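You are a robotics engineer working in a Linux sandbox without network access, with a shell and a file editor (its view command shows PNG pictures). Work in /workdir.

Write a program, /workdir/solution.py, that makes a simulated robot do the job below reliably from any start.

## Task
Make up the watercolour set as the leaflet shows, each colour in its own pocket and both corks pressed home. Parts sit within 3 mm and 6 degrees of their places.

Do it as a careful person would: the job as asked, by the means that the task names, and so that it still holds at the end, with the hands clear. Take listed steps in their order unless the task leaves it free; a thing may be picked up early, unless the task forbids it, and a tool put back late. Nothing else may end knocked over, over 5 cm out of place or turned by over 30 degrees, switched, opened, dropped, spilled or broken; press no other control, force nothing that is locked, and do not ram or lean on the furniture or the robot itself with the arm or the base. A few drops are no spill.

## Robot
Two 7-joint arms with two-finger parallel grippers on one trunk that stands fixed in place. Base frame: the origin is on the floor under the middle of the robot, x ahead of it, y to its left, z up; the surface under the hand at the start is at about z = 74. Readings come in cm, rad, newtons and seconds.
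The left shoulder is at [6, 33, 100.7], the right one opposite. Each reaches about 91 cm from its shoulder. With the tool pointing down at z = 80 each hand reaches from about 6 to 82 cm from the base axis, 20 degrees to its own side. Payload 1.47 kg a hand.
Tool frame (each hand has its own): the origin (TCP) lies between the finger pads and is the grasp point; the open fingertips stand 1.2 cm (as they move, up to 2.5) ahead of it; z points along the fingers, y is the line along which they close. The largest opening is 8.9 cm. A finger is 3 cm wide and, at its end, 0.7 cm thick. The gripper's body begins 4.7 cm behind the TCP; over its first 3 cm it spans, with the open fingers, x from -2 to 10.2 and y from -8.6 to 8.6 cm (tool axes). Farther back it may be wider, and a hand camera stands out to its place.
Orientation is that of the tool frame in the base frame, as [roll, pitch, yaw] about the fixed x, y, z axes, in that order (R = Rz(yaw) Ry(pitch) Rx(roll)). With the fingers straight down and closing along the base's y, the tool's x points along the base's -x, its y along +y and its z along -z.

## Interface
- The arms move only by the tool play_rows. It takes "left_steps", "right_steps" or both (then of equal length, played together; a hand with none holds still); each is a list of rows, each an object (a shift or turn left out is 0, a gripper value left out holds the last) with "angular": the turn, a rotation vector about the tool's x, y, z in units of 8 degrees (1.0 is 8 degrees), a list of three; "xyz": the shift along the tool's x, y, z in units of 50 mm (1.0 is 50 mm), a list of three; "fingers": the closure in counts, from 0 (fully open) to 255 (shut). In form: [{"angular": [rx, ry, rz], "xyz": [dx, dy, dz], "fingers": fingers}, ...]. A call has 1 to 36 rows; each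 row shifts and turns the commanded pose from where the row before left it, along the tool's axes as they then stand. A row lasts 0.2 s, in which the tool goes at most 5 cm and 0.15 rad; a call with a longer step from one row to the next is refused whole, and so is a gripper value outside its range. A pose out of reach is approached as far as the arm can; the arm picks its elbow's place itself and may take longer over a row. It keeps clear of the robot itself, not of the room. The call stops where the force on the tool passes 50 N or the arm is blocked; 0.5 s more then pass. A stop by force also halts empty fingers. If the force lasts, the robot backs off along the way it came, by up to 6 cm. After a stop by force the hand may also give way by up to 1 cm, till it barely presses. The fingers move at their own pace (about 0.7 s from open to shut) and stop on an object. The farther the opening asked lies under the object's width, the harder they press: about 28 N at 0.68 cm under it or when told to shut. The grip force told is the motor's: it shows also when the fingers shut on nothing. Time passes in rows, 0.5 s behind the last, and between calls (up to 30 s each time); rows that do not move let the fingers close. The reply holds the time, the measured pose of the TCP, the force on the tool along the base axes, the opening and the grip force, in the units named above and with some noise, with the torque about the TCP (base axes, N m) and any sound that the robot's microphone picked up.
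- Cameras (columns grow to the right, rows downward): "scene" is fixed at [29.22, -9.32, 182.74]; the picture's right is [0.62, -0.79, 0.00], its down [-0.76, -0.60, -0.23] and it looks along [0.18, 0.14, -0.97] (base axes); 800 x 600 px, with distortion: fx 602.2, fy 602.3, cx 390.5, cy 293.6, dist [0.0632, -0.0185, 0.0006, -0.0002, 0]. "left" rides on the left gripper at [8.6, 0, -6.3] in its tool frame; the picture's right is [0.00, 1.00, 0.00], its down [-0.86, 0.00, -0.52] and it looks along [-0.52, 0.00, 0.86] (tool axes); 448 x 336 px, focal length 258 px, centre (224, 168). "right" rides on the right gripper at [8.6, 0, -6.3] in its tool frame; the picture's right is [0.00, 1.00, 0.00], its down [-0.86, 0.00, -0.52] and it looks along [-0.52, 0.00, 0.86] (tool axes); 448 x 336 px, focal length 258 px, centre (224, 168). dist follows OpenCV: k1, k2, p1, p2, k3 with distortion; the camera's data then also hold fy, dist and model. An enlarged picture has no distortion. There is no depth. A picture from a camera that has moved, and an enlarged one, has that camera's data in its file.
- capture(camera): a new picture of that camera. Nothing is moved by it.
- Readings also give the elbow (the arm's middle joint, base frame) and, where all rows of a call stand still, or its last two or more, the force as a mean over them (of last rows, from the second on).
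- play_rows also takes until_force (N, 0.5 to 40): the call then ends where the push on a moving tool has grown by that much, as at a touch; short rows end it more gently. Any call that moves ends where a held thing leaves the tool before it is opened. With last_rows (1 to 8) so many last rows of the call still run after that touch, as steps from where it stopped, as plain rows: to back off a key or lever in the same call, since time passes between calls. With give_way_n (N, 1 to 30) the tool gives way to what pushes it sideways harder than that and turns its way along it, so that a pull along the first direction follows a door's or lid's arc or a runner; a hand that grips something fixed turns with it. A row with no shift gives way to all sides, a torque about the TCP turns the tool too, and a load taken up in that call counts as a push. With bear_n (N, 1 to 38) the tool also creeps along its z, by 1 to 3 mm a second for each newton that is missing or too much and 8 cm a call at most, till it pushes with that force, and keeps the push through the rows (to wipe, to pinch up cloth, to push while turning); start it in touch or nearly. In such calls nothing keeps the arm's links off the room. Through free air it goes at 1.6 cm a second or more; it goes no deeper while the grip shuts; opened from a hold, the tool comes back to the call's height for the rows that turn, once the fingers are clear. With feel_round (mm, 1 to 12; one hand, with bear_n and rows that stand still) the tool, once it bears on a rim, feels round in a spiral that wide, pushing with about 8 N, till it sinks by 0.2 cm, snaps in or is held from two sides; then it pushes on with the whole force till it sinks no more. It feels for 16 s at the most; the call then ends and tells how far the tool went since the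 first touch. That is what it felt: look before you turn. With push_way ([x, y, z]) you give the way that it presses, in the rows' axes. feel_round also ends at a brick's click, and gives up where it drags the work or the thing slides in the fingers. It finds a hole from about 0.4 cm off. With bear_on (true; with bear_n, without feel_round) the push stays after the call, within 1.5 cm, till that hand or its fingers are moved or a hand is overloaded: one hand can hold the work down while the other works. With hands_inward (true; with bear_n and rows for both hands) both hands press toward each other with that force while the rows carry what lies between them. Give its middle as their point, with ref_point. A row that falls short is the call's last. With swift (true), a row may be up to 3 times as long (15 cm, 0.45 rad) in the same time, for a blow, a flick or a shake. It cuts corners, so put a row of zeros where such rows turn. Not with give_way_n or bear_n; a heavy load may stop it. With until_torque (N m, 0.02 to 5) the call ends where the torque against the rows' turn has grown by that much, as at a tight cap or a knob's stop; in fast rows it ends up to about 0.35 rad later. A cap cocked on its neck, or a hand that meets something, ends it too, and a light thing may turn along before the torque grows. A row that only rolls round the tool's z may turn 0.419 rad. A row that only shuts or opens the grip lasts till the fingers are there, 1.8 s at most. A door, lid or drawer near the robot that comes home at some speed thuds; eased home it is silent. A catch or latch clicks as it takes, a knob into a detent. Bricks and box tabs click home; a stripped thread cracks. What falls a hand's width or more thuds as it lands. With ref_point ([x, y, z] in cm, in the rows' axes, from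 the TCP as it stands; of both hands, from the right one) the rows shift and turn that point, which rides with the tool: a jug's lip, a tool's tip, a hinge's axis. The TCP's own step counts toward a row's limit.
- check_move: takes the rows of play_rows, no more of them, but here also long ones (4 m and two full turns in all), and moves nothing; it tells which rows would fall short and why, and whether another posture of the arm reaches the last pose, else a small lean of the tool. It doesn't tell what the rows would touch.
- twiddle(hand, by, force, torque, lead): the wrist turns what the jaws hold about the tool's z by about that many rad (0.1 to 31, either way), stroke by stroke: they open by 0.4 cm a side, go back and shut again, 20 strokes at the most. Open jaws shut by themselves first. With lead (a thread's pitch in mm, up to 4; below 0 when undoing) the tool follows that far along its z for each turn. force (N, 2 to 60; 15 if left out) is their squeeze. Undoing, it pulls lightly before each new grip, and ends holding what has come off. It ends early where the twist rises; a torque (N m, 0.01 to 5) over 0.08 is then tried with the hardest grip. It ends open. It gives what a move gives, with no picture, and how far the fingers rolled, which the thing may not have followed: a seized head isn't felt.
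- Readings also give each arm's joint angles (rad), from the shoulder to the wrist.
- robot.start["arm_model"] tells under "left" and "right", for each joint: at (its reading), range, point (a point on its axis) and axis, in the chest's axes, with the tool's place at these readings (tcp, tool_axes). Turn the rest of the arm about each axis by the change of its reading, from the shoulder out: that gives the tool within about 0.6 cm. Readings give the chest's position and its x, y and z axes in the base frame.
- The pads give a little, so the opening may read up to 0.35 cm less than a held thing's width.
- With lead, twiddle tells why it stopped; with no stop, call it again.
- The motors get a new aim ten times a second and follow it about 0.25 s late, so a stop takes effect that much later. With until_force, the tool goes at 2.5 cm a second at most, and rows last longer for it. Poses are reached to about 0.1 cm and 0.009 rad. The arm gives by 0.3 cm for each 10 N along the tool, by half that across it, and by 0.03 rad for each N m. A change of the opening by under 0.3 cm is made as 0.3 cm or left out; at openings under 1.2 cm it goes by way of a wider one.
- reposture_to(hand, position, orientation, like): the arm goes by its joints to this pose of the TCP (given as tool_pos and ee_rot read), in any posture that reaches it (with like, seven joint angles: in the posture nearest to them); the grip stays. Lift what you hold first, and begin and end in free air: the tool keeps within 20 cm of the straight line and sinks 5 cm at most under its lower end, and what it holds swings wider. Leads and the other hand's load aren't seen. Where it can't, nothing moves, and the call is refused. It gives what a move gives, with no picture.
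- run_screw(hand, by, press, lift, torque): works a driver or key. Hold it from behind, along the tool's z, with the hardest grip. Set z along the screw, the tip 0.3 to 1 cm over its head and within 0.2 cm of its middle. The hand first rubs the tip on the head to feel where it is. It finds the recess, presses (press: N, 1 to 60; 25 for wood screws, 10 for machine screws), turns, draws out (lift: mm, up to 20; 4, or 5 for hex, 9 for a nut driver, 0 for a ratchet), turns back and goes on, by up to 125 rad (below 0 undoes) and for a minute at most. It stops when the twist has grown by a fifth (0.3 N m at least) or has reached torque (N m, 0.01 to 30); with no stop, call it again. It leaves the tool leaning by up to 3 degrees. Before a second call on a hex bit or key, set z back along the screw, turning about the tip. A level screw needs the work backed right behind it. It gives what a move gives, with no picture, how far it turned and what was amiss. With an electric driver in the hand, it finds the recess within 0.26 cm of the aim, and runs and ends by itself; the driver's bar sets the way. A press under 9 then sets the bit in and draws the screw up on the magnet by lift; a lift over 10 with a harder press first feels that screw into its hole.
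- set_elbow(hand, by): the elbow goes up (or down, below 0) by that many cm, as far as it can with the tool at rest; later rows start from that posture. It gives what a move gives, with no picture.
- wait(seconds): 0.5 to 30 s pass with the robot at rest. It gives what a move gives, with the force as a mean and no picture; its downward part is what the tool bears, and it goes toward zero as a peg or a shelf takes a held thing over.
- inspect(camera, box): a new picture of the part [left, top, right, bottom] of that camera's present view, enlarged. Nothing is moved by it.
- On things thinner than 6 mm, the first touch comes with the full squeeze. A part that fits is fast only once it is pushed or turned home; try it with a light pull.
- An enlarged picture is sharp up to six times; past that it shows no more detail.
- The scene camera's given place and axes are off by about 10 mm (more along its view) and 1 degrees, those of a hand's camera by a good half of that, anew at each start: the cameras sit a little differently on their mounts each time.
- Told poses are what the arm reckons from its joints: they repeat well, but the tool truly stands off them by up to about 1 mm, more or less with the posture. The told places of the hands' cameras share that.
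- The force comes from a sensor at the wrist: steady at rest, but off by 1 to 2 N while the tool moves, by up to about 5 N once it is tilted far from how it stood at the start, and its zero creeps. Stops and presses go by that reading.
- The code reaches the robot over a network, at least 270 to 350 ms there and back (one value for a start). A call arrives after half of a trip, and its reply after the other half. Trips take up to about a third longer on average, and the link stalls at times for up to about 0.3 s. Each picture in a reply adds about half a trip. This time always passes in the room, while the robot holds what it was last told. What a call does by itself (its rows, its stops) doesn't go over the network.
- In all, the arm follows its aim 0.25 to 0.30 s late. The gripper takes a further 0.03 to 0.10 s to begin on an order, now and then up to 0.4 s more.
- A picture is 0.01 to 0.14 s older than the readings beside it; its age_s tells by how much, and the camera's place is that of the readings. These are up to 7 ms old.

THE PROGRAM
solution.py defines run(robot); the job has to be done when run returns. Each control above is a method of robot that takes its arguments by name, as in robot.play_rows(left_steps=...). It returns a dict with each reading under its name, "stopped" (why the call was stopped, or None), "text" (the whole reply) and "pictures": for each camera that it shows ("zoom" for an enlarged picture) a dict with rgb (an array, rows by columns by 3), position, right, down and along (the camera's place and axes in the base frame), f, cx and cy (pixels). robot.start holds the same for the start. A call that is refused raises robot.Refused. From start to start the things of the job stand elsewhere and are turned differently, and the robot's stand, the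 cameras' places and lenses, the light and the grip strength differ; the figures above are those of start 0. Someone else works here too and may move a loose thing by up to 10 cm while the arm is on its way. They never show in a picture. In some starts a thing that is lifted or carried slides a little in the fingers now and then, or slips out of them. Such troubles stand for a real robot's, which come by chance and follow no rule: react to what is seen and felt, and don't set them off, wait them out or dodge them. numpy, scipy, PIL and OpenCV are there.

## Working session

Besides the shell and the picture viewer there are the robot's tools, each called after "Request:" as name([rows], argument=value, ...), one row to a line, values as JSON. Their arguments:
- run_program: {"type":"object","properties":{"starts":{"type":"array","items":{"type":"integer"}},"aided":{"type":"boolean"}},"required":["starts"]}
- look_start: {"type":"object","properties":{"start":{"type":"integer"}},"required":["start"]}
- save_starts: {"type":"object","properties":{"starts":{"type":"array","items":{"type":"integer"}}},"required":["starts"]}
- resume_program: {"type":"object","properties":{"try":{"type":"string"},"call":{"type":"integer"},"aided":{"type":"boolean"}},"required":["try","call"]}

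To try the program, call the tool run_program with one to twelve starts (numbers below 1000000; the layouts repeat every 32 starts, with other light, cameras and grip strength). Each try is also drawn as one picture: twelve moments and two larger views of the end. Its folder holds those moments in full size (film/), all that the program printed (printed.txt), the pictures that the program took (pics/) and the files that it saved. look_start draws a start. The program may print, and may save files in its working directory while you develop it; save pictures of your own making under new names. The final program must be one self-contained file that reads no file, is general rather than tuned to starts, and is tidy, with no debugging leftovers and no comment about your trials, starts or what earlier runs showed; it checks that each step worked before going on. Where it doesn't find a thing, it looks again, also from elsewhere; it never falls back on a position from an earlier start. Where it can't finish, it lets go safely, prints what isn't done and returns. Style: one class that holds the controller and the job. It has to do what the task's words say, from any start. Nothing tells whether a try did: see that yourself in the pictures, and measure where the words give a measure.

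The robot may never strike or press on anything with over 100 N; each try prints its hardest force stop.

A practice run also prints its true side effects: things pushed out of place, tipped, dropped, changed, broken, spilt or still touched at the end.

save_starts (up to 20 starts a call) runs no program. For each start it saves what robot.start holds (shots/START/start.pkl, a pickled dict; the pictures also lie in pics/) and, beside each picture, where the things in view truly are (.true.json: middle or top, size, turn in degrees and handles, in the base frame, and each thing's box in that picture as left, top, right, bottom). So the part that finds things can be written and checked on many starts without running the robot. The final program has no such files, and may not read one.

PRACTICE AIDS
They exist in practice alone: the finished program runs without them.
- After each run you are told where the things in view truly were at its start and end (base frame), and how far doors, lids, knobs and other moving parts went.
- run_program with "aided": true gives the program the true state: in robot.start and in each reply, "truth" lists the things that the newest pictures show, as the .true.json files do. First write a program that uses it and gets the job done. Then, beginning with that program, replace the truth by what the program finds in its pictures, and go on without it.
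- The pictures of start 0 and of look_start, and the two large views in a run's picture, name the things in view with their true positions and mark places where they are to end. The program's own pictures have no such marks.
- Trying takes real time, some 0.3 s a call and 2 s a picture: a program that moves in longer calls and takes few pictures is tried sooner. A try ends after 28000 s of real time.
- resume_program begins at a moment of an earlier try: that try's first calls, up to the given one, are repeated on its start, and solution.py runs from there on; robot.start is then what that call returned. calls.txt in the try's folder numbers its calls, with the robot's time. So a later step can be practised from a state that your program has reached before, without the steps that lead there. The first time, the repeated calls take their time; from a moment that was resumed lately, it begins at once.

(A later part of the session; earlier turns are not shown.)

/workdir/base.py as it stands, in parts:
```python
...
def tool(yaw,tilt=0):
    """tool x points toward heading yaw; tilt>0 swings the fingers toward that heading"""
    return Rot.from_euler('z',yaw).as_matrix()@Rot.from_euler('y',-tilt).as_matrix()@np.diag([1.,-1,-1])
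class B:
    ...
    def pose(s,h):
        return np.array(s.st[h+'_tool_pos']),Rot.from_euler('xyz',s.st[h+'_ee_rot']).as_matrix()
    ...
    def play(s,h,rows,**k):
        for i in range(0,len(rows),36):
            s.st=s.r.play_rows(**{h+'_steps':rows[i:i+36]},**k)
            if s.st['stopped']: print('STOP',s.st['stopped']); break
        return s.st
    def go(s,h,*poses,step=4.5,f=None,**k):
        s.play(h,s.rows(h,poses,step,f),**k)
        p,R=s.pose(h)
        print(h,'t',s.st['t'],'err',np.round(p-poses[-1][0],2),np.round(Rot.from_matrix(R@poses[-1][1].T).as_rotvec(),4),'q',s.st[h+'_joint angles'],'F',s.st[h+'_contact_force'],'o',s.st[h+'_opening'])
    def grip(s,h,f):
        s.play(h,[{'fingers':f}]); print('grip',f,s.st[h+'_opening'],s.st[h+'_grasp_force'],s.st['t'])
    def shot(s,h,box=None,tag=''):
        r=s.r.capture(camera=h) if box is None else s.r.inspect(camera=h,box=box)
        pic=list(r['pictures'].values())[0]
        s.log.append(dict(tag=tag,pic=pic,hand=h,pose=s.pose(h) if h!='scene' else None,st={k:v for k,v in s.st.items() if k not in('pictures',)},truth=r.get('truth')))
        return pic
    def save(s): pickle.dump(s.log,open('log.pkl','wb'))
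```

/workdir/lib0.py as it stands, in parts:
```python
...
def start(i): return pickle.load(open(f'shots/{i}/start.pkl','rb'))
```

Request:
run_program(starts=[0], aided=true)

```text
start 0: the program ran to its end; ended at 51 s after 39 calls; force stops 0; side effects: none; picture: runs/004_start0/film.png
truly, at the start (base frame, cm): beech paint block middle [50.7, -6.5, 76.1], turned 100.0 degrees; yellow paint pan middle [69.2, 8.4, 74.9], turned -95.0 degrees; orange paint pan middle [68.7, 20.5, 74.9], turned -88.0 degrees; red paint pan middle [48.4, 22.7, 74.9], turned -2.0 degrees; pink paint pan middle [54.9, 38.1, 74.9], turned 128.0 degrees; purple paint pan middle [37.3, 21.3, 74.9], turned 136.0 degrees; blue paint pan middle [35.7, 0.2, 74.9], turned 96.0 degrees; green paint pan middle [57.2, 15.5, 74.9], turned 107.0 degrees; black paint pan middle [63.6, 34.4, 74.9], turned -101.0 degrees; teal water jar middle [64.0, 1.1, 76.0], turned 179.0 degrees; grey water jar middle [40.2, -31.2, 76.0], turned -14.0 degrees; mixing dish middle [42.2, -46.0, 74.9], turned 98.0 degrees; wash brush middle [56.0, -30.9, 80.9], turned -73.0 degrees; cork stopper middle [68.6, -9.8, 75.0], turned 78.0 degrees; cork stopper middle [36.6, -9.6, 75.0], turned 64.0 degrees; drilled brush block middle [56.0, -30.9, 75.5], turned -73.0 degrees
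truly, at the end (base frame, cm): beech paint block middle [50.7, -6.5, 76.1], turned 100.0 degrees; yellow paint pan middle [69.2, 8.4, 74.9], turned -95.0 degrees; orange paint pan middle [68.7, 20.5, 74.9], turned -88.0 degrees; red paint pan middle [48.4, 22.7, 74.9], turned -2.0 degrees; pink paint pan middle [54.9, 38.1, 74.9], turned 128.0 degrees; purple paint pan middle [37.3, 21.3, 74.9], turned 136.0 degrees; blue paint pan middle [35.7, 0.2, 74.9], turned 96.0 degrees; green paint pan middle [57.2, 15.5, 74.9], turned 107.0 degrees; black paint pan middle [63.6, 34.4, 74.9], turned -101.0 degrees; teal water jar middle [64.0, 1.1, 76.0], turned 179.0 degrees; grey water jar middle [40.2, -31.2, 76.0], turned -14.0 degrees; mixing dish middle [42.2, -46.0, 74.9], turned 98.0 degrees; wash brush middle [56.0, -30.9, 80.9], turned -73.0 degrees; cork stopper middle [68.6, -9.8, 75.0], turned 78.0 degrees; cork stopper middle [36.6, -9.6, 75.0], turned 64.0 degrees; drilled brush block middle [56.0, -30.9, 75.5], turned -73.0 degrees
5.08, -19.99, 100.07]
right_ee_rot: [3.142, 0.0, -3.14]
right_contact_force: [0.1, 0.1, 0.1]
right_mean force: [0.16, -0.13, 0.17]
right_moment: [-0.02, 0.02, -0.01]
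right_opening: 8.88
right_grasp_force: 0.0
right_joint angles: [1.747, -0.689, -1.134, 2.128, -0.625, 1.389, -2.293]
right_elbow: [13.6, -48.8, 124.7]
right joints allow a turn about the tool's z of: [5.76, -1.047]
chest position: [-0.01, -0.01, 100.69]
chest axes: [[1.0, 0.0, 0.0], [0.0, 1.0, 0.0], [0.0, 0.0, 1.0]]
grip 50 7.19 0.0 9.6
grip 100 5.41 0.1 10.9
grip 150 3.7 0.0 12.1
grip 200 1.88 0.2 13.9
grip 230 0.79 0.1 15.2
grip 255 0.0 22.1 16.5
grip 0 8.88 0.1 18.7
right t 20.6 err [-0.07  0.07 -0.07] [-0.0036 -0.002   0.0016] q [2.239, -0.463, -1.457, 2.063, -0.501, 1.185, -2.142] F [0.2, 0.4, 0.1] o 8.88
right t 23.2 err [0.07 0.   0.06] [-0.0011  0.0011 -0.0072] q [2.674, -0.375, -1.861, 1.888, -0.391, 1.171, -1.398] F [0.5, 0.1, 0.0] o 8.88
right t 25.8 err [-0.05 -0.04 -0.03] [0.007  0.0016 0.0012] q [2.911, -0.529, -2.053, 1.663, -0.485, 1.248, -0.611] F [0.4, 0.0, -0.2] o 8.88
right t 28.4 err [-0.02  0.08 -0.01] [-0.0004  0.001   0.0006] q [2.944, -0.653, -2.082, 1.497, -0.576, 1.332, 0.126] F [0.2, 0.2, 0.1] o 8.88
right t 31.0 err [ 0.08 -0.1   0.04] [-0.0016 -0.      0.002 ] q [2.859, -0.593, -2.135, 1.538, -0.515, 1.299, 0.787] F [0.3, -0.1, 0.0] o 8.88
right t 33.7 err [-0.04  0.07 -0.08] [ 0.0011  0.0017 -0.0056] q [2.698, -0.407, -2.14, 1.747, -0.365, 1.19, 1.45] F [0.4, 0.4, -0.1] o 8.88
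right t 36.4 err [ 0.05 -0.05  0.07] [ 0.     -0.0036  0.0038] q [2.613, -0.115, -2.168, 1.984, -0.108, 1.093, 2.058] F [0.0, 0.1, 0.1] o 8.88
right t 39.0 err [-0.08 -0.03 -0.02] [-0.0011 -0.0003  0.0014] q [2.513, 0.096, -2.257, 2.012, 0.077, 1.19, 1.011] F [0.1, 0.3, 0.1] o 8.88
right t 41.1 err [ 0.06 -0.01 -0.07] [ 0.0006 -0.002   0.002 ] q [2.477, 0.093, -2.22, 2.007, 0.079, 1.19, 0.223] F [0.2, -0.2, 0.2] o 8.88
right t 42.9 err [-0.01 -0.08 -0.06] [-0.0014  0.0037 -0.0023] q [2.82, -0.866, -2.426, 0.939, -0.417, 1.918, 0.257] F [0.0, -0.8, 1.2] o 8.88
right t 45.8 err [-0.09  0.23  0.08] [-0.0051 -0.0033  0.0064] q [2.906, -1.155, -2.756, 0.302, -0.424, 2.131, -0.15] F [0.3, -0.4, 0.9] o 8.88
right t 48.0 err [  4.61 -29.32   0.11] [ 0.0033  0.0037 -0.0065] q [3.06, -1.326, -3.06, -0.044, -0.124, 2.297, -0.101] F [0.5, -0.1, 0.7] o 8.88
right t 50.0 err [-13.15  -7.03  -5.17] [ 0.0033 -0.0033  0.0005] q [3.053, -1.108, -3.037, 0.351, -0.117, 2.115, -0.063] F [0.0, -0.4, 0.7] o 8.88
```

```bash
cd /workdir; head -c 2500 runs/004_start0/printed.txt; ls runs/004_start0 runs/004_start0/pics;  python3 -c "
import cv2,numpy as np,glob
f=sorted(glob.glob('runs/004_start0/pics/*.png'))[3:]
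ims=[cv2.imread(x) for x in f][:12]
cv2.imwrite('pics/a.png',np.vstack([np.hstack(ims[3*r:3*r+3]) for r in range(4)]))
"
```

```text
[{'name': 'beech paint block', 'centre': [50.7, -6.5, 76.1], 'size': [30.0, 14.0, 4.2], 'yaw': 100.0, 'tilt': 0, 'foot_top_z': [74.0, 78.2]}, {'name': 'yellow paint pan', 'centre': [69.2, 8.4, 74.9], 'size': [2.6, 3.6, 1.8], 'yaw': -95.0, 'tilt': 0, 'foot_top_z': [74.0, 75.8]}]
left t 2.5 err [-0.03 -0.02 -0.08] [-0.0055  0.001   0.0039] q [1.025, -1.386, -0.749, 2.258, -0.834, 2.023, -2.911] F [-0.1, -0.2, 0.2] o 8.88
right t 4.0 err [-0.04 -0.09 -0.05] [-0.0036  0.004  -0.0004] q [1.745, -0.689, -1.134, 2.131, -0.625, 1.393, -2.293] F [0.1, -0.3, 0.2] o 8.88
right t 5.0 err [0.08 0.01 0.07] [0.0016 0.     0.0016] q [1.747, -0.689, -1.134, 2.128, -0.625, 1.391, -2.293] F [0.0, 0.1, 0.0] o 8.88
[ 45.08 -19.98 100.07] [3.142, 0.0, -3.14]
[ 45.08 -19.98 100.07] [3.142, 0.0, -3.14]
[ 45.08 -19.99 100.07] [3.142, 0.0, -3.14]
t: 8.3
left_tool_pos: [29.99, 49.94, 104.96]
left_ee_rot: [-3.14, 0.0, 2.971]
left_contact_force: [-0.2, 0.0, 0.1]
left_mean force: [-0.14, 0.14, 0.02]
left_moment: [-0.01, -0.02, 0.0]
left_opening: 8.88
left_grasp_force: 0.0
left_joint angles: [1.025, -1.384, -0.747, 2.26, -0.834, 2.023, -2.909]
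left_elbow: [-5.52, 58.79, 109.89]
right_tool_pos: [45.08, -19.99, 100.07]
right_ee_rot: [3.142, 0.0, -3.14]
right_contact_force: [0.1, 0.1, 0.1]
right_mean force: [0.16, -0.13, 0.17]
right_moment: [-0.02, 0.02, -0.01]
right_opening: 8.88
right_grasp_force: 0.0
right_joint angles: [1.747, -0.689, -1.134, 2.128, -0.625, 1.389, -2.293]
right_elbow: [13.6, -48.8, 124.7]
right joints allow a turn about the tool's z of: [5.76, -1.047]
chest position: [-0.01, -0.01, 100.69]
chest axes: [[1.0, 0.0, 0.0], [0.0, 1.0, 0.0], [0.0, 0.0, 1.0]]
grip 50 7.19 0.0 9.6
grip 100 5.41 0.1 10.9
grip 150 3.7 0.0 12.1
grip 200 1.88 0.2 13.9
grip 230 0.79 0.1 15.2
grip 255 0.0 22.1 16.5
grip 0 8.88 0.1 18.7
right t 20.6 err [-0.07  0.07 -0.07] [-0.0036 -0.002   0.0016] q [2.239, -0.463, -1.457, 2.063, -0.501, 1.185, -2.142] F [0.2, 0.4, 0.1] o 8.88
right t 23.2 err [0.07 0.   0.06] [-0.0011  0.0011 -0.0072] q [2.674, -0.375, -1.861, 1.888, -0.391, 1.171, -1.398] F [0.5, 0.1, 0.0] o 8.88
right t 25.8 err [-0.05 -0.04 -0.03] [0.007  0.0016 0.0012] q [2.911, -0.529, -2.053, 1.663, -0.485, 1.248, -0.611] F [0.4, 0.0, -0.2] o 8.88
right t 28.4 err [-0.02  0.08 -0.01] [-0.0004  0.001   0.0006] q [2.944, -0.653, -2.082, 1.497, -0.576, 1.332, 0.126] F [0.2, 0.2, 0.1] o 8.88
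right t 31.0 err [ 0.08 -0.1   0.04] [-0.0016 -0.      0.002 ] q [2.859, -0.593, -2.135, 1.538, -0.515, 1.runs/004_start0:
calls.txt
film
film.png
log.pkl
pics
printed.txt
solution.py

runs/004_start0/pics:
000_left.json
000_left.png
000_right.json
000_right.png
000_scene.json
000_scene.png
012_right.json
012_right.png
017_right.json
017_right.png
020_right.json
020_right.png
023_right.json
023_right.png
025_right.json
025_right.png
028_right.json
028_right.png
030_right.json
030_right.png
033_right.json
033_right.png
035_right.json
035_right.png
040_zoom.json
040_zoom.png
043_zoom.json
043_zoom.png
045_zoom.json
045_zoom.png
047_zoom.json
047_zoom.png
```

View /workdir/pics/a.png

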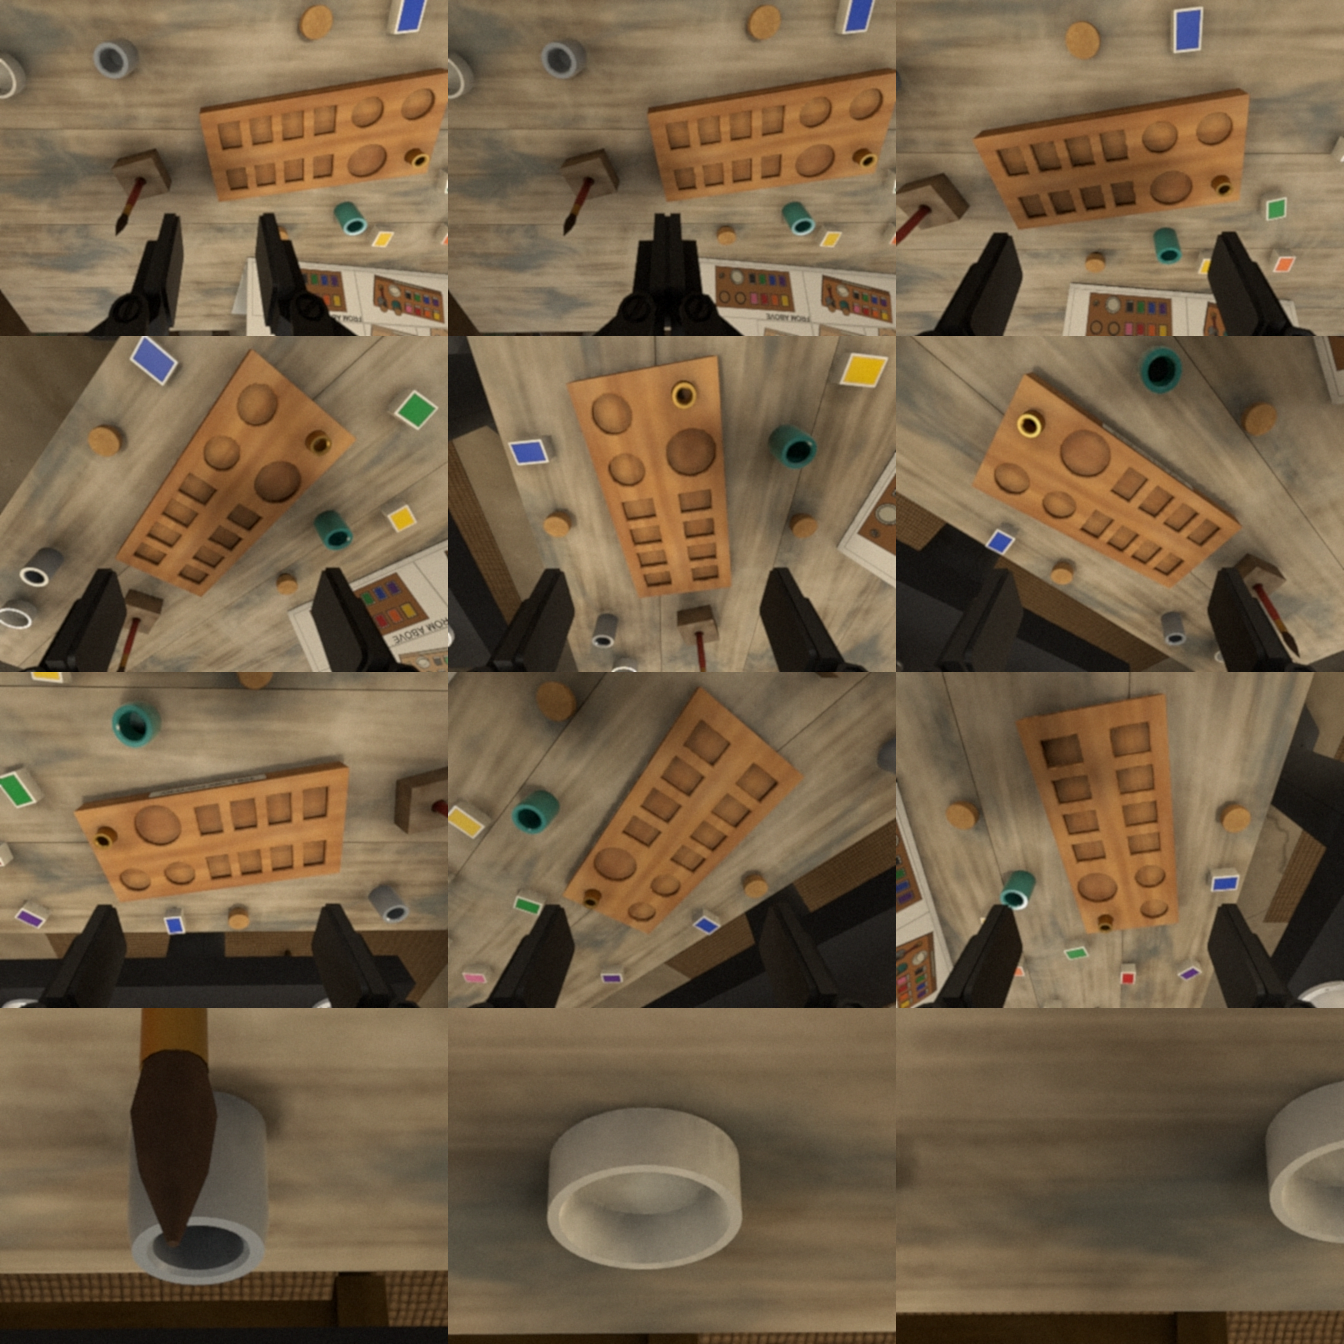

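```bash
cd /workdir; cat >> base.py <<'E'
    def fk(s,h,q):
        m=s.r.start['arm_model'][h]; R=np.eye(3); t=np.zeros(3); pts=[];axs=[]
        for a,p,q0,qi in zip(m['axis'],m['point'],m['at'],q):
            a=np.array(a);a=a/np.linalg.norm(a);p=np.array(p)
            pts.append(R@p+t);axs.append(R@a)
            Q=Rot.from_rotvec(a*(qi-q0)).as_matrix(); t=t+R@(p-Q@p); R=R@Q
        c=np.array(s.r.start['chest position'])
        return R@m['tcp']+t+c,R@np.array(m['tool_axes']).T,np.array(pts)+c,np.array(axs)
    def ik(s,h,p,R):
        from scipy.optimize import least_squares
        m=s.r.start['arm_model'][h]
        az=np.arctan2(p[1]-m['point'][0][1],p[0]-6)*m['axis'][0][2]
        def f(x):
            q=np.insert(x,2,0); a,A,_,_=s.fk(h,q); return np.r_[a-p,20*Rot.from_matrix(A@R.T).as_rotvec()]
        best=min((least_squares(f,[az,0.3,1.5,0,1.2,q7]) for q7 in (-2,0,2)),key=lambda r:r.cost+(abs(r.x[5])>3.05))
        return np.insert(best.x,2,0),best.cost
    def repost(s,h,p,R):
        q,c=s.ik(h,np.array(p,float),R)
        s.st=s.r.reposture_to(hand=h,position=list(p),orientation=list(Rot.from_matrix(R).as_euler('xyz')),like=list(q))
        print('repost',q.round(2),c,s.st[h+'_joint angles'],s.st['t'],s.st['stopped'],s.pose(h)[0])
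    def aim(s,h,c,R,d,**k):
        al=R@[-0.5165,0,0.8563]; cam=np.array(c)-al*d; s.go(h,(cam-R@[8.6,0,-6.3],R),**k)
E
cat base.py > solution.py; cat >> solution.py <<'E'
def run(robot):
    b=B(robot); D=np.radians
    b.go('left',([40,33,108],tool(D(130))))
    b.repost('left',[45,33,108],tool(D(90)))
    b.repost('right',[45,-33,108],tool(D(90)))
    def Z(h,w,tag): b.shot(h,[224-w,168-w*.75,224+w,168+w*.75],tag=tag)
    # hand seen by the other hand
    b.go('right',([45,-20,105],tool(D(90),D(0))))
    def scene(c,w,tag):
        P=robot.start['pictures']['scene'];v=np.array(c)-P['position'];u=P['cx']+P['f']*(v@P['right'])/(v@P['along']);vv=P['cy']+P['f']*(v@P['down'])/(v@P['along'])
        b.shot('scene',[u-w,vv-w*.75,u+w,vv+w*.75],tag=tag)
    b.go('right',([45,-10,105],tool(D(90),D(0))))
    b.go('right',([45,-10,105],tool(D(90),D(45))))
    b.go('right',([45,-3,105],tool(D(90),D(100))))
    b.go('left',([45,38,100],tool(D(0))))
    b.shot('right',tag='hand')
    b.go('left',([45,38,100],tool(D(-80))))
    b.shot('right',tag='hand')
    b.go('left',([45,45,105],tool(D(0))))
    b.go('right',([45,-10,105],tool(D(90),D(45))))
    b.go('right',([45,-10,105],tool(D(0),D(31))))
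    c=np.array([50.7,-6.5,76.4]); ax=np.array([np.cos(D(100)),np.sin(D(100)),0])
    for k in (-7,7):
        b.aim('right',c+ax*k,tool(D(10),D(31)),30); Z('right',90,'top')
    b.aim('right',c+ax*10,tool(D(10),D(-15)),25); Z('right',80,'obl')
    b.aim('right',[36.6,-9.6,75],tool(D(0),D(-35)),28); Z('right',38,'cork')
    b.go('right',([45,-20,98],tool(D(0),D(0))))
    b.aim('right',[40.2,-31.2,78],tool(D(0),D(31)),28); Z('right',38,'jar')
    b.aim('right',[42.2,-46,76],tool(D(0),D(31)),28); Z('right',38,'dish')
    b.go('right',([45,-10,98],tool(D(90),D(0))))
    b.aim('right',[56,-30.9,81],tool(D(120),D(-35)),32); Z('right',80,'brush')
    b.go('right',([45,-20,98],tool(D(0),D(0))))
    b.save()
    for p in ([70,-33,95],[60,10,95],[35,0,95],[35,-55,95],[65,-50,95],[45,-20,98]):
        b.go('right',(p,tool(D(0))))
    for i in range(6): b.go('right',([45,-20,98],tool(D(0))))
    for i in range(6):
        p0=b.pose('right')[0];b.play('right',[{'xyz':[0,0,0.02]}]); print((b.pose('right')[0]-p0).round(2),b.st['right_ee_rot'])
    for i in range(4):
        p0=b.pose('right')[0];b.play('right',[{'xyz':[0,0,0.2]},{},{}]); print((b.pose('right')[0]-p0).round(2),b.st['right_ee_rot'])
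    for i in range(4):
        p0=b.pose('right')[0];b.play('right',[{'xyz':[0.008,0,0]},{},{}]); print((b.pose('right')[0]-p0).round(2),b.st['right_ee_rot'])
E
```

```text
(no output)
```

Request:
run_program(starts=[0], aided=true)

```text
start 0: the program ran to its end; ended at 108 s after 57 calls; force stops 0; side effects: none; picture: runs/005_start0/film.png
truly, at the start (base frame, cm): beech paint block middle [50.7, -6.5, 76.1], turned 100.0 degrees; yellow paint pan middle [69.2, 8.4, 74.9], turned -95.0 degrees; orange paint pan middle [68.7, 20.5, 74.9], turned -88.0 degrees; red paint pan middle [48.4, 22.7, 74.9], turned -2.0 degrees; pink paint pan middle [54.9, 38.1, 74.9], turned 128.0 degrees; purple paint pan middle [37.3, 21.3, 74.9], turned 136.0 degrees; blue paint pan middle [35.7, 0.2, 74.9], turned 96.0 degrees; green paint pan middle [57.2, 15.5, 74.9], turned 107.0 degrees; black paint pan middle [63.6, 34.4, 74.9], turned -101.0 degrees; teal water jar middle [64.0, 1.1, 76.0], turned 179.0 degrees; grey water jar middle [40.2, -31.2, 76.0], turned -14.0 degrees; mixing dish middle [42.2, -46.0, 74.9], turned 98.0 degrees; wash brush middle [56.0, -30.9, 80.9], turned -73.0 degrees; cork stopper middle [68.6, -9.8, 75.0], turned 78.0 degrees; cork stopper middle [36.6, -9.6, 75.0], turned 64.0 degrees; drilled brush block middle [56.0, -30.9, 75.5], turned -73.0 degrees
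truly, at the end (base frame, cm): beech paint block middle [50.7, -6.5, 76.1], turned 100.0 degrees; yellow paint pan middle [69.2, 8.4, 74.9], turned -95.0 degrees; orange paint pan middle [68.7, 20.5, 74.9], turned -88.0 degrees; red paint pan middle [48.4, 22.7, 74.9], turned -2.0 degrees; pink paint pan middle [54.9, 38.1, 74.9], turned 128.0 degrees; purple paint pan middle [37.3, 21.3, 74.9], turned 136.0 degrees; blue paint pan middle [35.7, 0.2, 74.9], turned 96.0 degrees; green paint pan middle [57.2, 15.5, 74.9], turned 107.0 degrees; black paint pan middle [63.6, 34.4, 74.9], turned -101.0 degrees; teal water jar middle [64.0, 1.1, 76.0], turned 179.0 degrees; grey water jar middle [40.2, -31.2, 76.0], turned -14.0 degrees; mixing dish middle [42.2, -46.0, 74.9], turned 98.0 degrees; wash brush middle [56.0, -30.9, 80.9], turned -73.0 degrees; cork stopper middle [68.6, -9.8, 75.0], turned 78.0 degrees; cork stopper middle [36.6, -9.6, 75.0], turned 64.0 degrees; drilled brush block middle [56.0, -30.9, 75.5], turned -73.0 degrees
1] o 8.88
right t 60.4 err [-0.07  0.04 -0.02] [-0.0008  0.0011 -0.0043] q [-0.709, 0.466, 1.58, 2.121, -1.019, 1.489, -0.812] F [0.8, 0.6, -1.0] o 8.88
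right t 65.0 err [-0.01  0.09 -0.09] [-0.0036 -0.      0.002 ] q [-1.534, 0.518, 2.035, 2.194, -0.489, 1.241, 0.728] F [0.4, -0.2, 0.1] o 8.88
right t 67.3 err [0.08 0.11 0.13] [-0.0006  0.001   0.005 ] q [-0.565, 0.852, 1.002, 1.173, -0.691, 1.456, 0.328] F [0.3, 0.3, 0.3] o 8.88
right t 70.3 err [ 0.16 -0.04  0.03] [-0.0004  0.002  -0.002 ] q [0.415, 1.079, 0.88, 0.604, -0.747, 1.642, 0.871] F [0.2, 0.5, 0.2] o 8.88
right t 72.7 err [-0.1   0.01 -0.17] [ 0.0056 -0.008  -0.003 ] q [-0.84, 0.436, 1.824, 2.173, -0.476, 1.122, 1.229] F [-0.3, 0.2, 0.2] o 8.88
right t 76.9 err [0.16 0.09 0.22] [-0.0036  0.002  -0.002 ] q [-2.138, 1.377, 2.073, 2.311, -1.08, 1.796, 0.279] F [0.3, -0.2, 0.2] o 8.88
right t 79.2 err [ 0.    0.1  -0.11] [-0.0016  0.007   0.    ] q [-1.066, 1.178, 1.613, 1.307, -1.199, 1.716, 0.276] F [0.0, 0.2, -0.1] o 8.88
right t 82.0 err [-0.1  -0.1   0.05] [-0.0004 -0.007   0.004 ] q [-1.194, 1.051, 1.99, 2.145, -0.922, 1.592, 1.07] F [0.5, 0.0, 0.2] o 8.88
right t 83.8 err [ 0.   -0.02 -0.08] [0.0056 0.     0.    ] q [-1.189, 1.049, 1.981, 2.14, -0.918, 1.59, 1.07] F [0.2, -0.2, 0.3] o 8.88
right t 84.9 err [-0.02 -0.06  0.03] [-0.0006  0.007   0.    ] q [-1.183, 1.044, 1.979, 2.131, -0.911, 1.597, 1.068] F [0.4, 0.1, -0.1] o 8.88
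right t 86.0 err [ 0.   -0.03  0.05] [-0.0026 -0.005  -0.    ] q [-1.189, 1.044, 1.984, 2.14, -0.918, 1.592, 1.072] F [0.1, 0.1, 0.2] o 8.88
right t 87.2 err [ 0.03  0.1  -0.05] [0.0046 0.     0.002 ] q [-1.185, 1.045, 1.979, 2.138, -0.916, 1.588, 1.07] F [0.4, 0.3, -0.3] o 8.88
right t 88.2 err [ 0.02 -0.05  0.02] [-0.0076  0.002   0.    ] q [-1.183, 1.038, 1.979, 2.133, -0.915, 1.597, 1.068] F [0.4, 0.4, 0.1] o 8.88
right t 89.3 err [-0.06  0.   -0.07] [0.0046 0.     0.    ] q [-1.189, 1.047, 1.981, 2.142, -0.915, 1.588, 1.07] F [0.2, -0.1, -0.2] o 8.88
[ 0.    0.01 -0.08] [-3.137, 0.0, 0.0]
[ 0.    0.   -0.11] [-3.137, 0.0, 0.0]
[ 0.    0.   -0.11] [-3.137, 0.0, 0.0]
[ 0.01  0.01 -0.04] [-3.137, 0.0, 0.0]
[-0.01  0.   -0.05] [-3.137, 0.0, 0.0]
[ 0.01  0.   -0.1 ] [-3.137, 0.0, 0.0]
[ 0.   -0.02 -1.05] [-3.137, 0.0, 0.0]
[ 0.    0.05 -1.  ] [-3.137, 0.0, 0.0]
[ 0.01 -0.04 -1.03] [-3.137, 0.0, 0.0]
[-0.07  0.05 -0.99] [-3.137, 0.0, 0.0]
[ 0.15 -0.01  0.  ] [-3.137, 0.0, 0.0]
[0. 0. 0.] [-3.137, 0.0, 0.0]
[0. 0. 0.] [-3.137, 0.0, 0.0]
[0. 0. 0.] [-3.137, 0.0, 0.0]
```

```bash
cd /workdir; head -24 runs/005_start0/printed.txt | cut -c1-190;  python3 -c "
import cv2,numpy as np,glob
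f=sorted(glob.glob('runs/005_start0/pics/*.png'))[3:]
ims=[cv2.imread(x) for x in f][:12];print(len(ims))
cv2.imwrite('pics/a.png',np.vstack([np.hstack(ims[3*r:3*r+3]) for r in range(3)]))
"
```

```text
left t 3.0 err [ 0.01 -0.05  0.  ] [0.0005 0.0025 0.0021] q [1.742, -1.269, -0.803, 2.058, -0.873, 2.035, -3.06] F [0.2, 0.1, -0.1] o 8.88
repost [-0.   -0.3   0.    2.02  0.    1.42  1.57] 5.186497969181559e-28 [0.028, -0.3, -0.023, 2.025, -0.01, 1.417, 1.578] 10.0 None [ 45.    33.02 107.97]
repost [ 0.   -0.3   0.    2.02 -0.    1.42 -1.57] 5.015842043299597e-28 [0.017, -0.297, -0.016, 2.021, -0.003, 1.421, -1.567] 13.0 None [ 45.03 -32.98 107.97]
right t 14.5 err [-0.02  0.04  0.03] [-0.     -0.0016 -0.0038] q [0.134, -0.237, 0.168, 2.047, 0.04, 1.326, -1.281] F [0.3, 0.3, -0.1] o 8.88
right t 16.0 err [-0.05 -0.05 -0.03] [-0.     -0.0036 -0.0038] q [0.22, -0.099, 0.297, 1.909, 0.028, 1.325, -1.058] F [0.7, -0.3, -0.3] o 8.88
right t 18.1 err [0.12 0.   0.06] [0.0016 0.0004 0.0036] q [0.206, -0.248, -0.003, 2.241, 0.869, 1.14, -1.751] F [1.4, 0.0, 1.6] o 8.88
right t 20.4 err [-0.03 -0.04 -0.06] [-0.0047  0.0005 -0.0012] q [0.258, 0.089, -0.126, 2.405, 1.785, 1.634, -2.498] F [4.7, 1.1, 2.5] o 8.88
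left t 23.8 err [ 0.04 -0.07 -0.04] [-0.0066 -0.002  -0.003 ] q [0.169, -0.288, -0.269, 2.232, -0.073, 1.187, -0.065] F [-0.1, -0.2, -0.1] o 8.88
left t 27.2 err [-0.06  0.02 -0.1 ] [ 0.0013  0.0039 -0.0007] q [0.335, -0.304, -0.415, 2.231, -0.133, 1.197, -1.41] F [-0.3, 0.4, 0.2] o 8.88
left t 30.5 err [-0.01  0.04  0.07] [-0.0016 -0.004   0.007 ] q [0.086, -0.26, -0.34, 2.056, -0.086, 1.332, -0.216] F [-0.1, 0.3, -0.3] o 8.88
right t 33.0 err [0.02 0.02 0.02] [ 0.0066 -0.0003 -0.0001] q [0.216, -0.251, -0.014, 2.246, 0.873, 1.138, -1.752] F [1.9, 0.0, 1.5] o 8.88
right t 36.3 err [ 0.    0.   -0.07] [-0.0014 -0.0039 -0.0008] q [-0.419, -0.705, 0.908, 2.37, 0.417, 0.77, 0.264] F [1.3, 0.7, -0.6] o 8.88
right t 38.0 err [-0.06  0.    0.02] [-0.0034  0.0015  0.0036] q [-0.396, -0.476, 0.883, 2.562, 0.482, 0.408, -0.051] F [0.8, 0.8, -0.5] o 8.88
right t 40.3 err [-0.    0.07  0.1 ] [-0.0051  0.0012  0.0026] q [-0.616, -0.482, 1.342, 2.34, 0.344, 0.478, 0.36] F [0.8, 0.6, -0.5] o 8.88
right t 43.0 err [ 0.13 -0.07  0.01] [ 0.0059  0.0033 -0.0072] q [-2.265, -1.042, 2.395, 0.771, 0.691, 1.747, 0.216] F [0.4, 0.0, 0.4] o 8.88
right t 45.6 err [-0.04 -0.06 -0.02] [ 0.0046 -0.0039  0.0008] q [-2.292, -0.887, 2.363, 1.269, 0.654, 1.833, 0.054] F [0.3, -0.2, 1.3] o 8.88
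right t 48.1 err [0.09 0.13 0.  ] [-0.0056 -0.      0.004 ] q [-1.702, 0.387, 2.147, 2.199, -0.354, 1.187, 0.616] F [0.2, -0.3, 0.1] o 8.88
right t 50.6 err [-0.02 -0.01  0.04] [-0.0014  0.0021  0.0022] q [-2.393, 1.304, 2.508, 2.965, -0.981, 1.031, 0.764] F [0.9, 0.7, -0.6] o 8.88
right t 52.8 err [-0.02  0.   -0.06] [ 0.0031  0.005  -0.0042] q [-2.583, 1.375, 2.08, 2.827, -1.197, 1.023, 0.339] F [1.1, 0.6, -0.2] o 8.88
right t 57.4 err [-0.03 -0.11  0.07] [ 0.     -0.0066  0.0022] q [-0.981, 0.684, 1.808, 2.037, -0.686, 1.351, -0.508] F [0.3, -0.2, 0.1] o 8.88
right t 60.4 err [-0.07  0.04 -0.02] [-0.0008  0.0011 -0.0043] q [-0.709, 0.466, 1.58, 2.121, -1.019, 1.489, -0.812] F [0.8, 0.6, -1.0] o 8.88
right t 65.0 err [-0.01  0.09 -0.09] [-0.0036 -0.      0.002 ] q [-1.534, 0.518, 2.035, 2.194, -0.489, 1.241, 0.728] F [0.4, -0.2, 0.1] o 8.88
right t 67.3 err [0.08 0.11 0.13] [-0.0006  0.001   0.005 ] q [-0.565, 0.852, 1.002, 1.173, -0.691, 1.456, 0.328] F [0.3, 0.3, 0.3] o 8.88
right t 70.3 err [ 0.16 -0.04  0.03] [-0.0004  0.002  -0.002 ] q [0.415, 1.079, 0.88, 0.604, -0.747, 1.642, 0.871] F [0.2, 0.5, 0.2] o 8.88
9
```

View /workdir/pics/a.png

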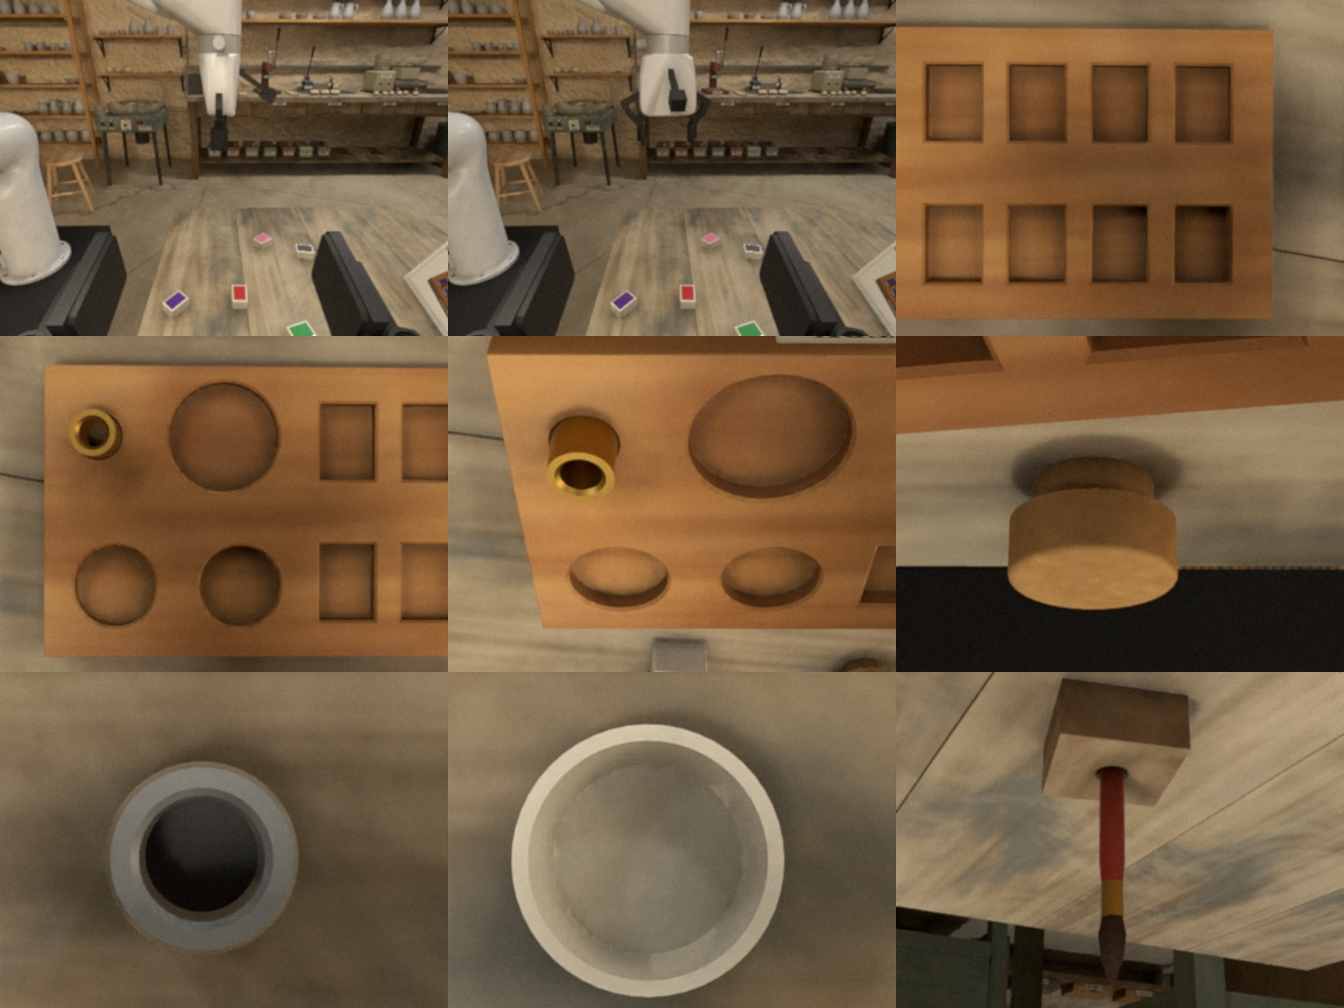

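```bash
cd /workdir; cat base.py > solution.py; cat >> solution.py <<'E'
def run(robot):
    b=B(robot); D=np.radians; h='right'
    b.go('left',([35,45,108],tool(D(180))))
    b.go('right',([48,-30,106],tool(D(180))))
    b.repost('right',[55,-25,104],tool(D(0)))
    b.go('right',([55,-12,95],tool(D(10))))
    rng=np.random.default_rng(0); L=[]
    def test(tag,rows,**k):
        p0,R0=b.pose(h); t0=b.st['t']; b.play(h,rows,**k); p1,R1=b.pose(h)
        L.append((tag,sum(np.array(r.get('xyz',[0,0,0.]))*5 for r in rows),R0.T@(p1-p0),sum(np.radians(np.array(r.get('angular',[0,0,0.]))*8) for r in rows),Rot.from_matrix(R0.T@R1).as_rotvec(),b.st['t']-t0,p1))
    for s in (0.03,0.06,0.1,0.15,0.3,1,3):
        for i in range(6):
            if i%2==0: v=rng.normal(size=3); v*=s/np.linalg.norm(v)/5
            else: v=-v
            test(f's{s}',[{'xyz':list(v)}])
    for i in range(6): test('multi',[{'xyz':[0,0,0.04*(-1)**i]}]*10)
    for i in range(6): test('force',[{'xyz':[0,0,0.1*(-1)**i]}]*4,until_force=4)
    for s in (0.003,0.006,0.01,0.03):
        for i in range(4):
            if i%2==0: v=rng.normal(size=3); v*=np.degrees(s)/8/np.linalg.norm(v)
            else: v=-v
            test(f'r{s}',[{'angular':list(v)}])
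    pickle.dump(L,open('L.pkl','wb'))
    b.grip(h,255)
    c=np.array([50.7,-6.5]); a=D(100); A=np.array([[np.cos(a),-np.sin(a)],[np.sin(a),np.cos(a)]])
    for tag,u,z in (('top',(0,0),76.4),('pocket',(-7.6,3.4),75.5),('dishp',(6.3,-3.5),75.5),('jarp',(5.6,3.5),75.5),('table',(0,-11),74)):
        xy=c+A@u
        b.go(h,([*xy,84],tool(D(10))),([*xy,z+3.7],tool(D(10))))
        b.play(h,[{'xyz':[0,0,0.04]}]*12,until_force=3)
        print(tag,b.pose(h)[0],b.st['right_contact_force'],b.st['t'])
        b.st=robot.wait(seconds=0.5);print(tag,b.pose(h)[0],b.st['right_contact_force'])
        if tag=='top':print(b.st['text'])
        b.go(h,([*xy,84],tool(D(10))))
E
```

```text
(no output)
```

Request:
run_program(starts=[0], aided=true)

```text
start 0: the program ran to its end; ended at 138 s after 95 calls; force stops 0; side effects: none; picture: runs/006_start0/film.png
truly, at the start (base frame, cm): beech paint block middle [50.7, -6.5, 76.1], turned 100.0 degrees; yellow paint pan middle [69.2, 8.4, 74.9], turned -95.0 degrees; orange paint pan middle [68.7, 20.5, 74.9], turned -88.0 degrees; red paint pan middle [48.4, 22.7, 74.9], turned -2.0 degrees; pink paint pan middle [54.9, 38.1, 74.9], turned 128.0 degrees; purple paint pan middle [37.3, 21.3, 74.9], turned 136.0 degrees; blue paint pan middle [35.7, 0.2, 74.9], turned 96.0 degrees; green paint pan middle [57.2, 15.5, 74.9], turned 107.0 degrees; black paint pan middle [63.6, 34.4, 74.9], turned -101.0 degrees; teal water jar middle [64.0, 1.1, 76.0], turned 179.0 degrees; grey water jar middle [40.2, -31.2, 76.0], turned -14.0 degrees; mixing dish middle [42.2, -46.0, 74.9], turned 98.0 degrees; wash brush middle [56.0, -30.9, 80.9], turned -73.0 degrees; cork stopper middle [68.6, -9.8, 75.0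], turned 78.0 degrees; cork stopper middle [36.6, -9.6, 75.0], turned 64.0 degrees; drilled brush block middle [56.0, -30.9, 75.5], turned -73.0 degrees
truly, at the end (base frame, cm): beech paint block middle [50.7, -6.5, 76.1], turned 100.0 degrees; yellow paint pan middle [69.2, 8.4, 74.9], turned -95.0 degrees; orange paint pan middle [68.7, 20.5, 74.9], turned -88.0 degrees; red paint pan middle [48.4, 22.7, 74.9], turned -2.0 degrees; pink paint pan middle [54.9, 38.1, 74.9], turned 128.0 degrees; purple paint pan middle [37.3, 21.3, 74.9], turned 136.0 degrees; blue paint pan middle [35.7, 0.2, 74.9], turned 96.0 degrees; green paint pan middle [57.2, 15.5, 74.9], turned 107.0 degrees; black paint pan middle [63.6, 34.4, 74.9], turned -101.0 degrees; teal water jar middle [64.0, 1.1, 76.0], turned 179.0 degrees; grey water jar middle [40.2, -31.2, 76.0], turned -14.0 degrees; mixing dish middle [42.2, -46.0, 74.9], turned 98.0 degrees; wash brush middle [56.0, -30.9, 80.9], turned -73.0 degrees; cork stopper middle [68.6, -9.8, 75.0], turned 78.0 degrees; cork stopper middle [36.6, -9.6, 75.0], turned 64.0 degrees; leaflet middle [87.6, 4.9, 87.3], turned -98.0 degrees
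t angles: [0.552, 0.419, -0.017, 2.037, 0.016, 0.688, 0.356]
right_elbow: [20.3, -24.31, 125.29]
chest position: [-0.01, -0.01, 100.69]
chest axes: [[1.0, 0.0, 0.0], [0.0, 1.0, 0.0], [0.0, 0.0, 1.0]]
right t 110.3 err [-0.01 -0.07  0.04] [ 0.0042 -0.0033  0.0035] q [0.548, 0.319, -0.016, 2.018, 0.01, 0.799, 0.347] F [0.8, -0.1, 0.1] o 0.0
right t 112.0 err [-0.04  0.01 -0.05] [-0.0024  0.0046  0.0015] q [0.457, 0.274, -0.049, 2.257, 0.021, 0.616, 0.216] F [0.0, 0.1, 0.1] o 0.0
STOP stopped in row 6 (right hand): the force on the tool changed by as much as was asked; the commanded pose now lies on the row's line, as far along as the tool got
pocket [ 48.65 -14.55  78.28] [0.1, 0.1, 0.4] 114.2
pocket [ 48.66 -14.54  78.28] [0.1, 0.1, 0.2]
right t 117.0 err [-0.06 -0.06  0.01] [-0.0002 -0.0011  0.0005] q [0.456, 0.164, -0.049, 2.239, 0.01, 0.737, 0.223] F [0.2, 0.1, 0.0] o 0.0
right t 119.3 err [0.03 0.04 0.01] [-0.0004 -0.0001  0.0025] q [0.595, 0.572, 0.024, 1.778, -0.021, 0.789, 0.454] F [0.1, 0.2, -0.2] o 0.0
STOP stopped in row 7 (right hand): the force on the tool changed by as much as was asked; the commanded pose now lies on the row's line, as far along as the tool got
dishp [53.08  0.36 78.3 ] [0.1, 0.2, 0.5] 121.5
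dishp [53.08  0.36 78.3 ] [0.0, 0.0, 0.4]
right t 124.1 err [-0.03 -0.01  0.03] [-0.0002 -0.0011  0.0005] q [0.59, 0.49, 0.03, 1.758, -0.019, 0.892, 0.454] F [0.0, 0.4, 0.0] o 0.0
right t 125.8 err [ 0.05  0.06 -0.08] [-0.0002 -0.0011  0.0005] q [0.62, 0.394, 0.045, 2.073, -0.03, 0.674, 0.508] F [0.2, 0.1, 0.2] o 0.0
STOP stopped in row 7 (right hand): the force on the tool changed by as much as was asked; the commanded pose now lies on the row's line, as far along as the tool got
jarp [46.32 -1.55 78.31] [0.0, -0.3, 0.6] 128.0
jarp [46.32 -1.55 78.31] [-0.2, 0.0, 0.5]
right t 130.6 err [ 0.02 -0.06 -0.04] [-0.0002 -0.0011  0.0025] q [0.613, 0.297, 0.052, 2.053, -0.023, 0.791, 0.503] F [-0.1, -0.1, -0.4] o 0.0
right t 132.9 err [-0.04 -0.09  0.  ] [ 0.0062  0.0031 -0.0075] q [0.461, 0.74, 0.012, 1.538, -0.002, 0.862, 0.304] F [0.3, 0.2, 0.1] o 0.0
STOP stopped in row 8 (right hand): the force on the tool changed by as much as was asked; the commanded pose now lies on the row's line, as far along as the tool got
table [61.52 -4.64 76.53] [0.4, -0.1, 0.3] 135.3
table [61.53 -4.64 76.53] [0.2, -0.1, 0.3]
right t 138.1 err [-0.06  0.09  0.  ] [-0.0016 -0.0003  0.0015] q [0.466, 0.648, 0.012, 1.501, -0.01, 0.995, 0.305] F [0.3, 0.0, 0.2] o 0.0
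```

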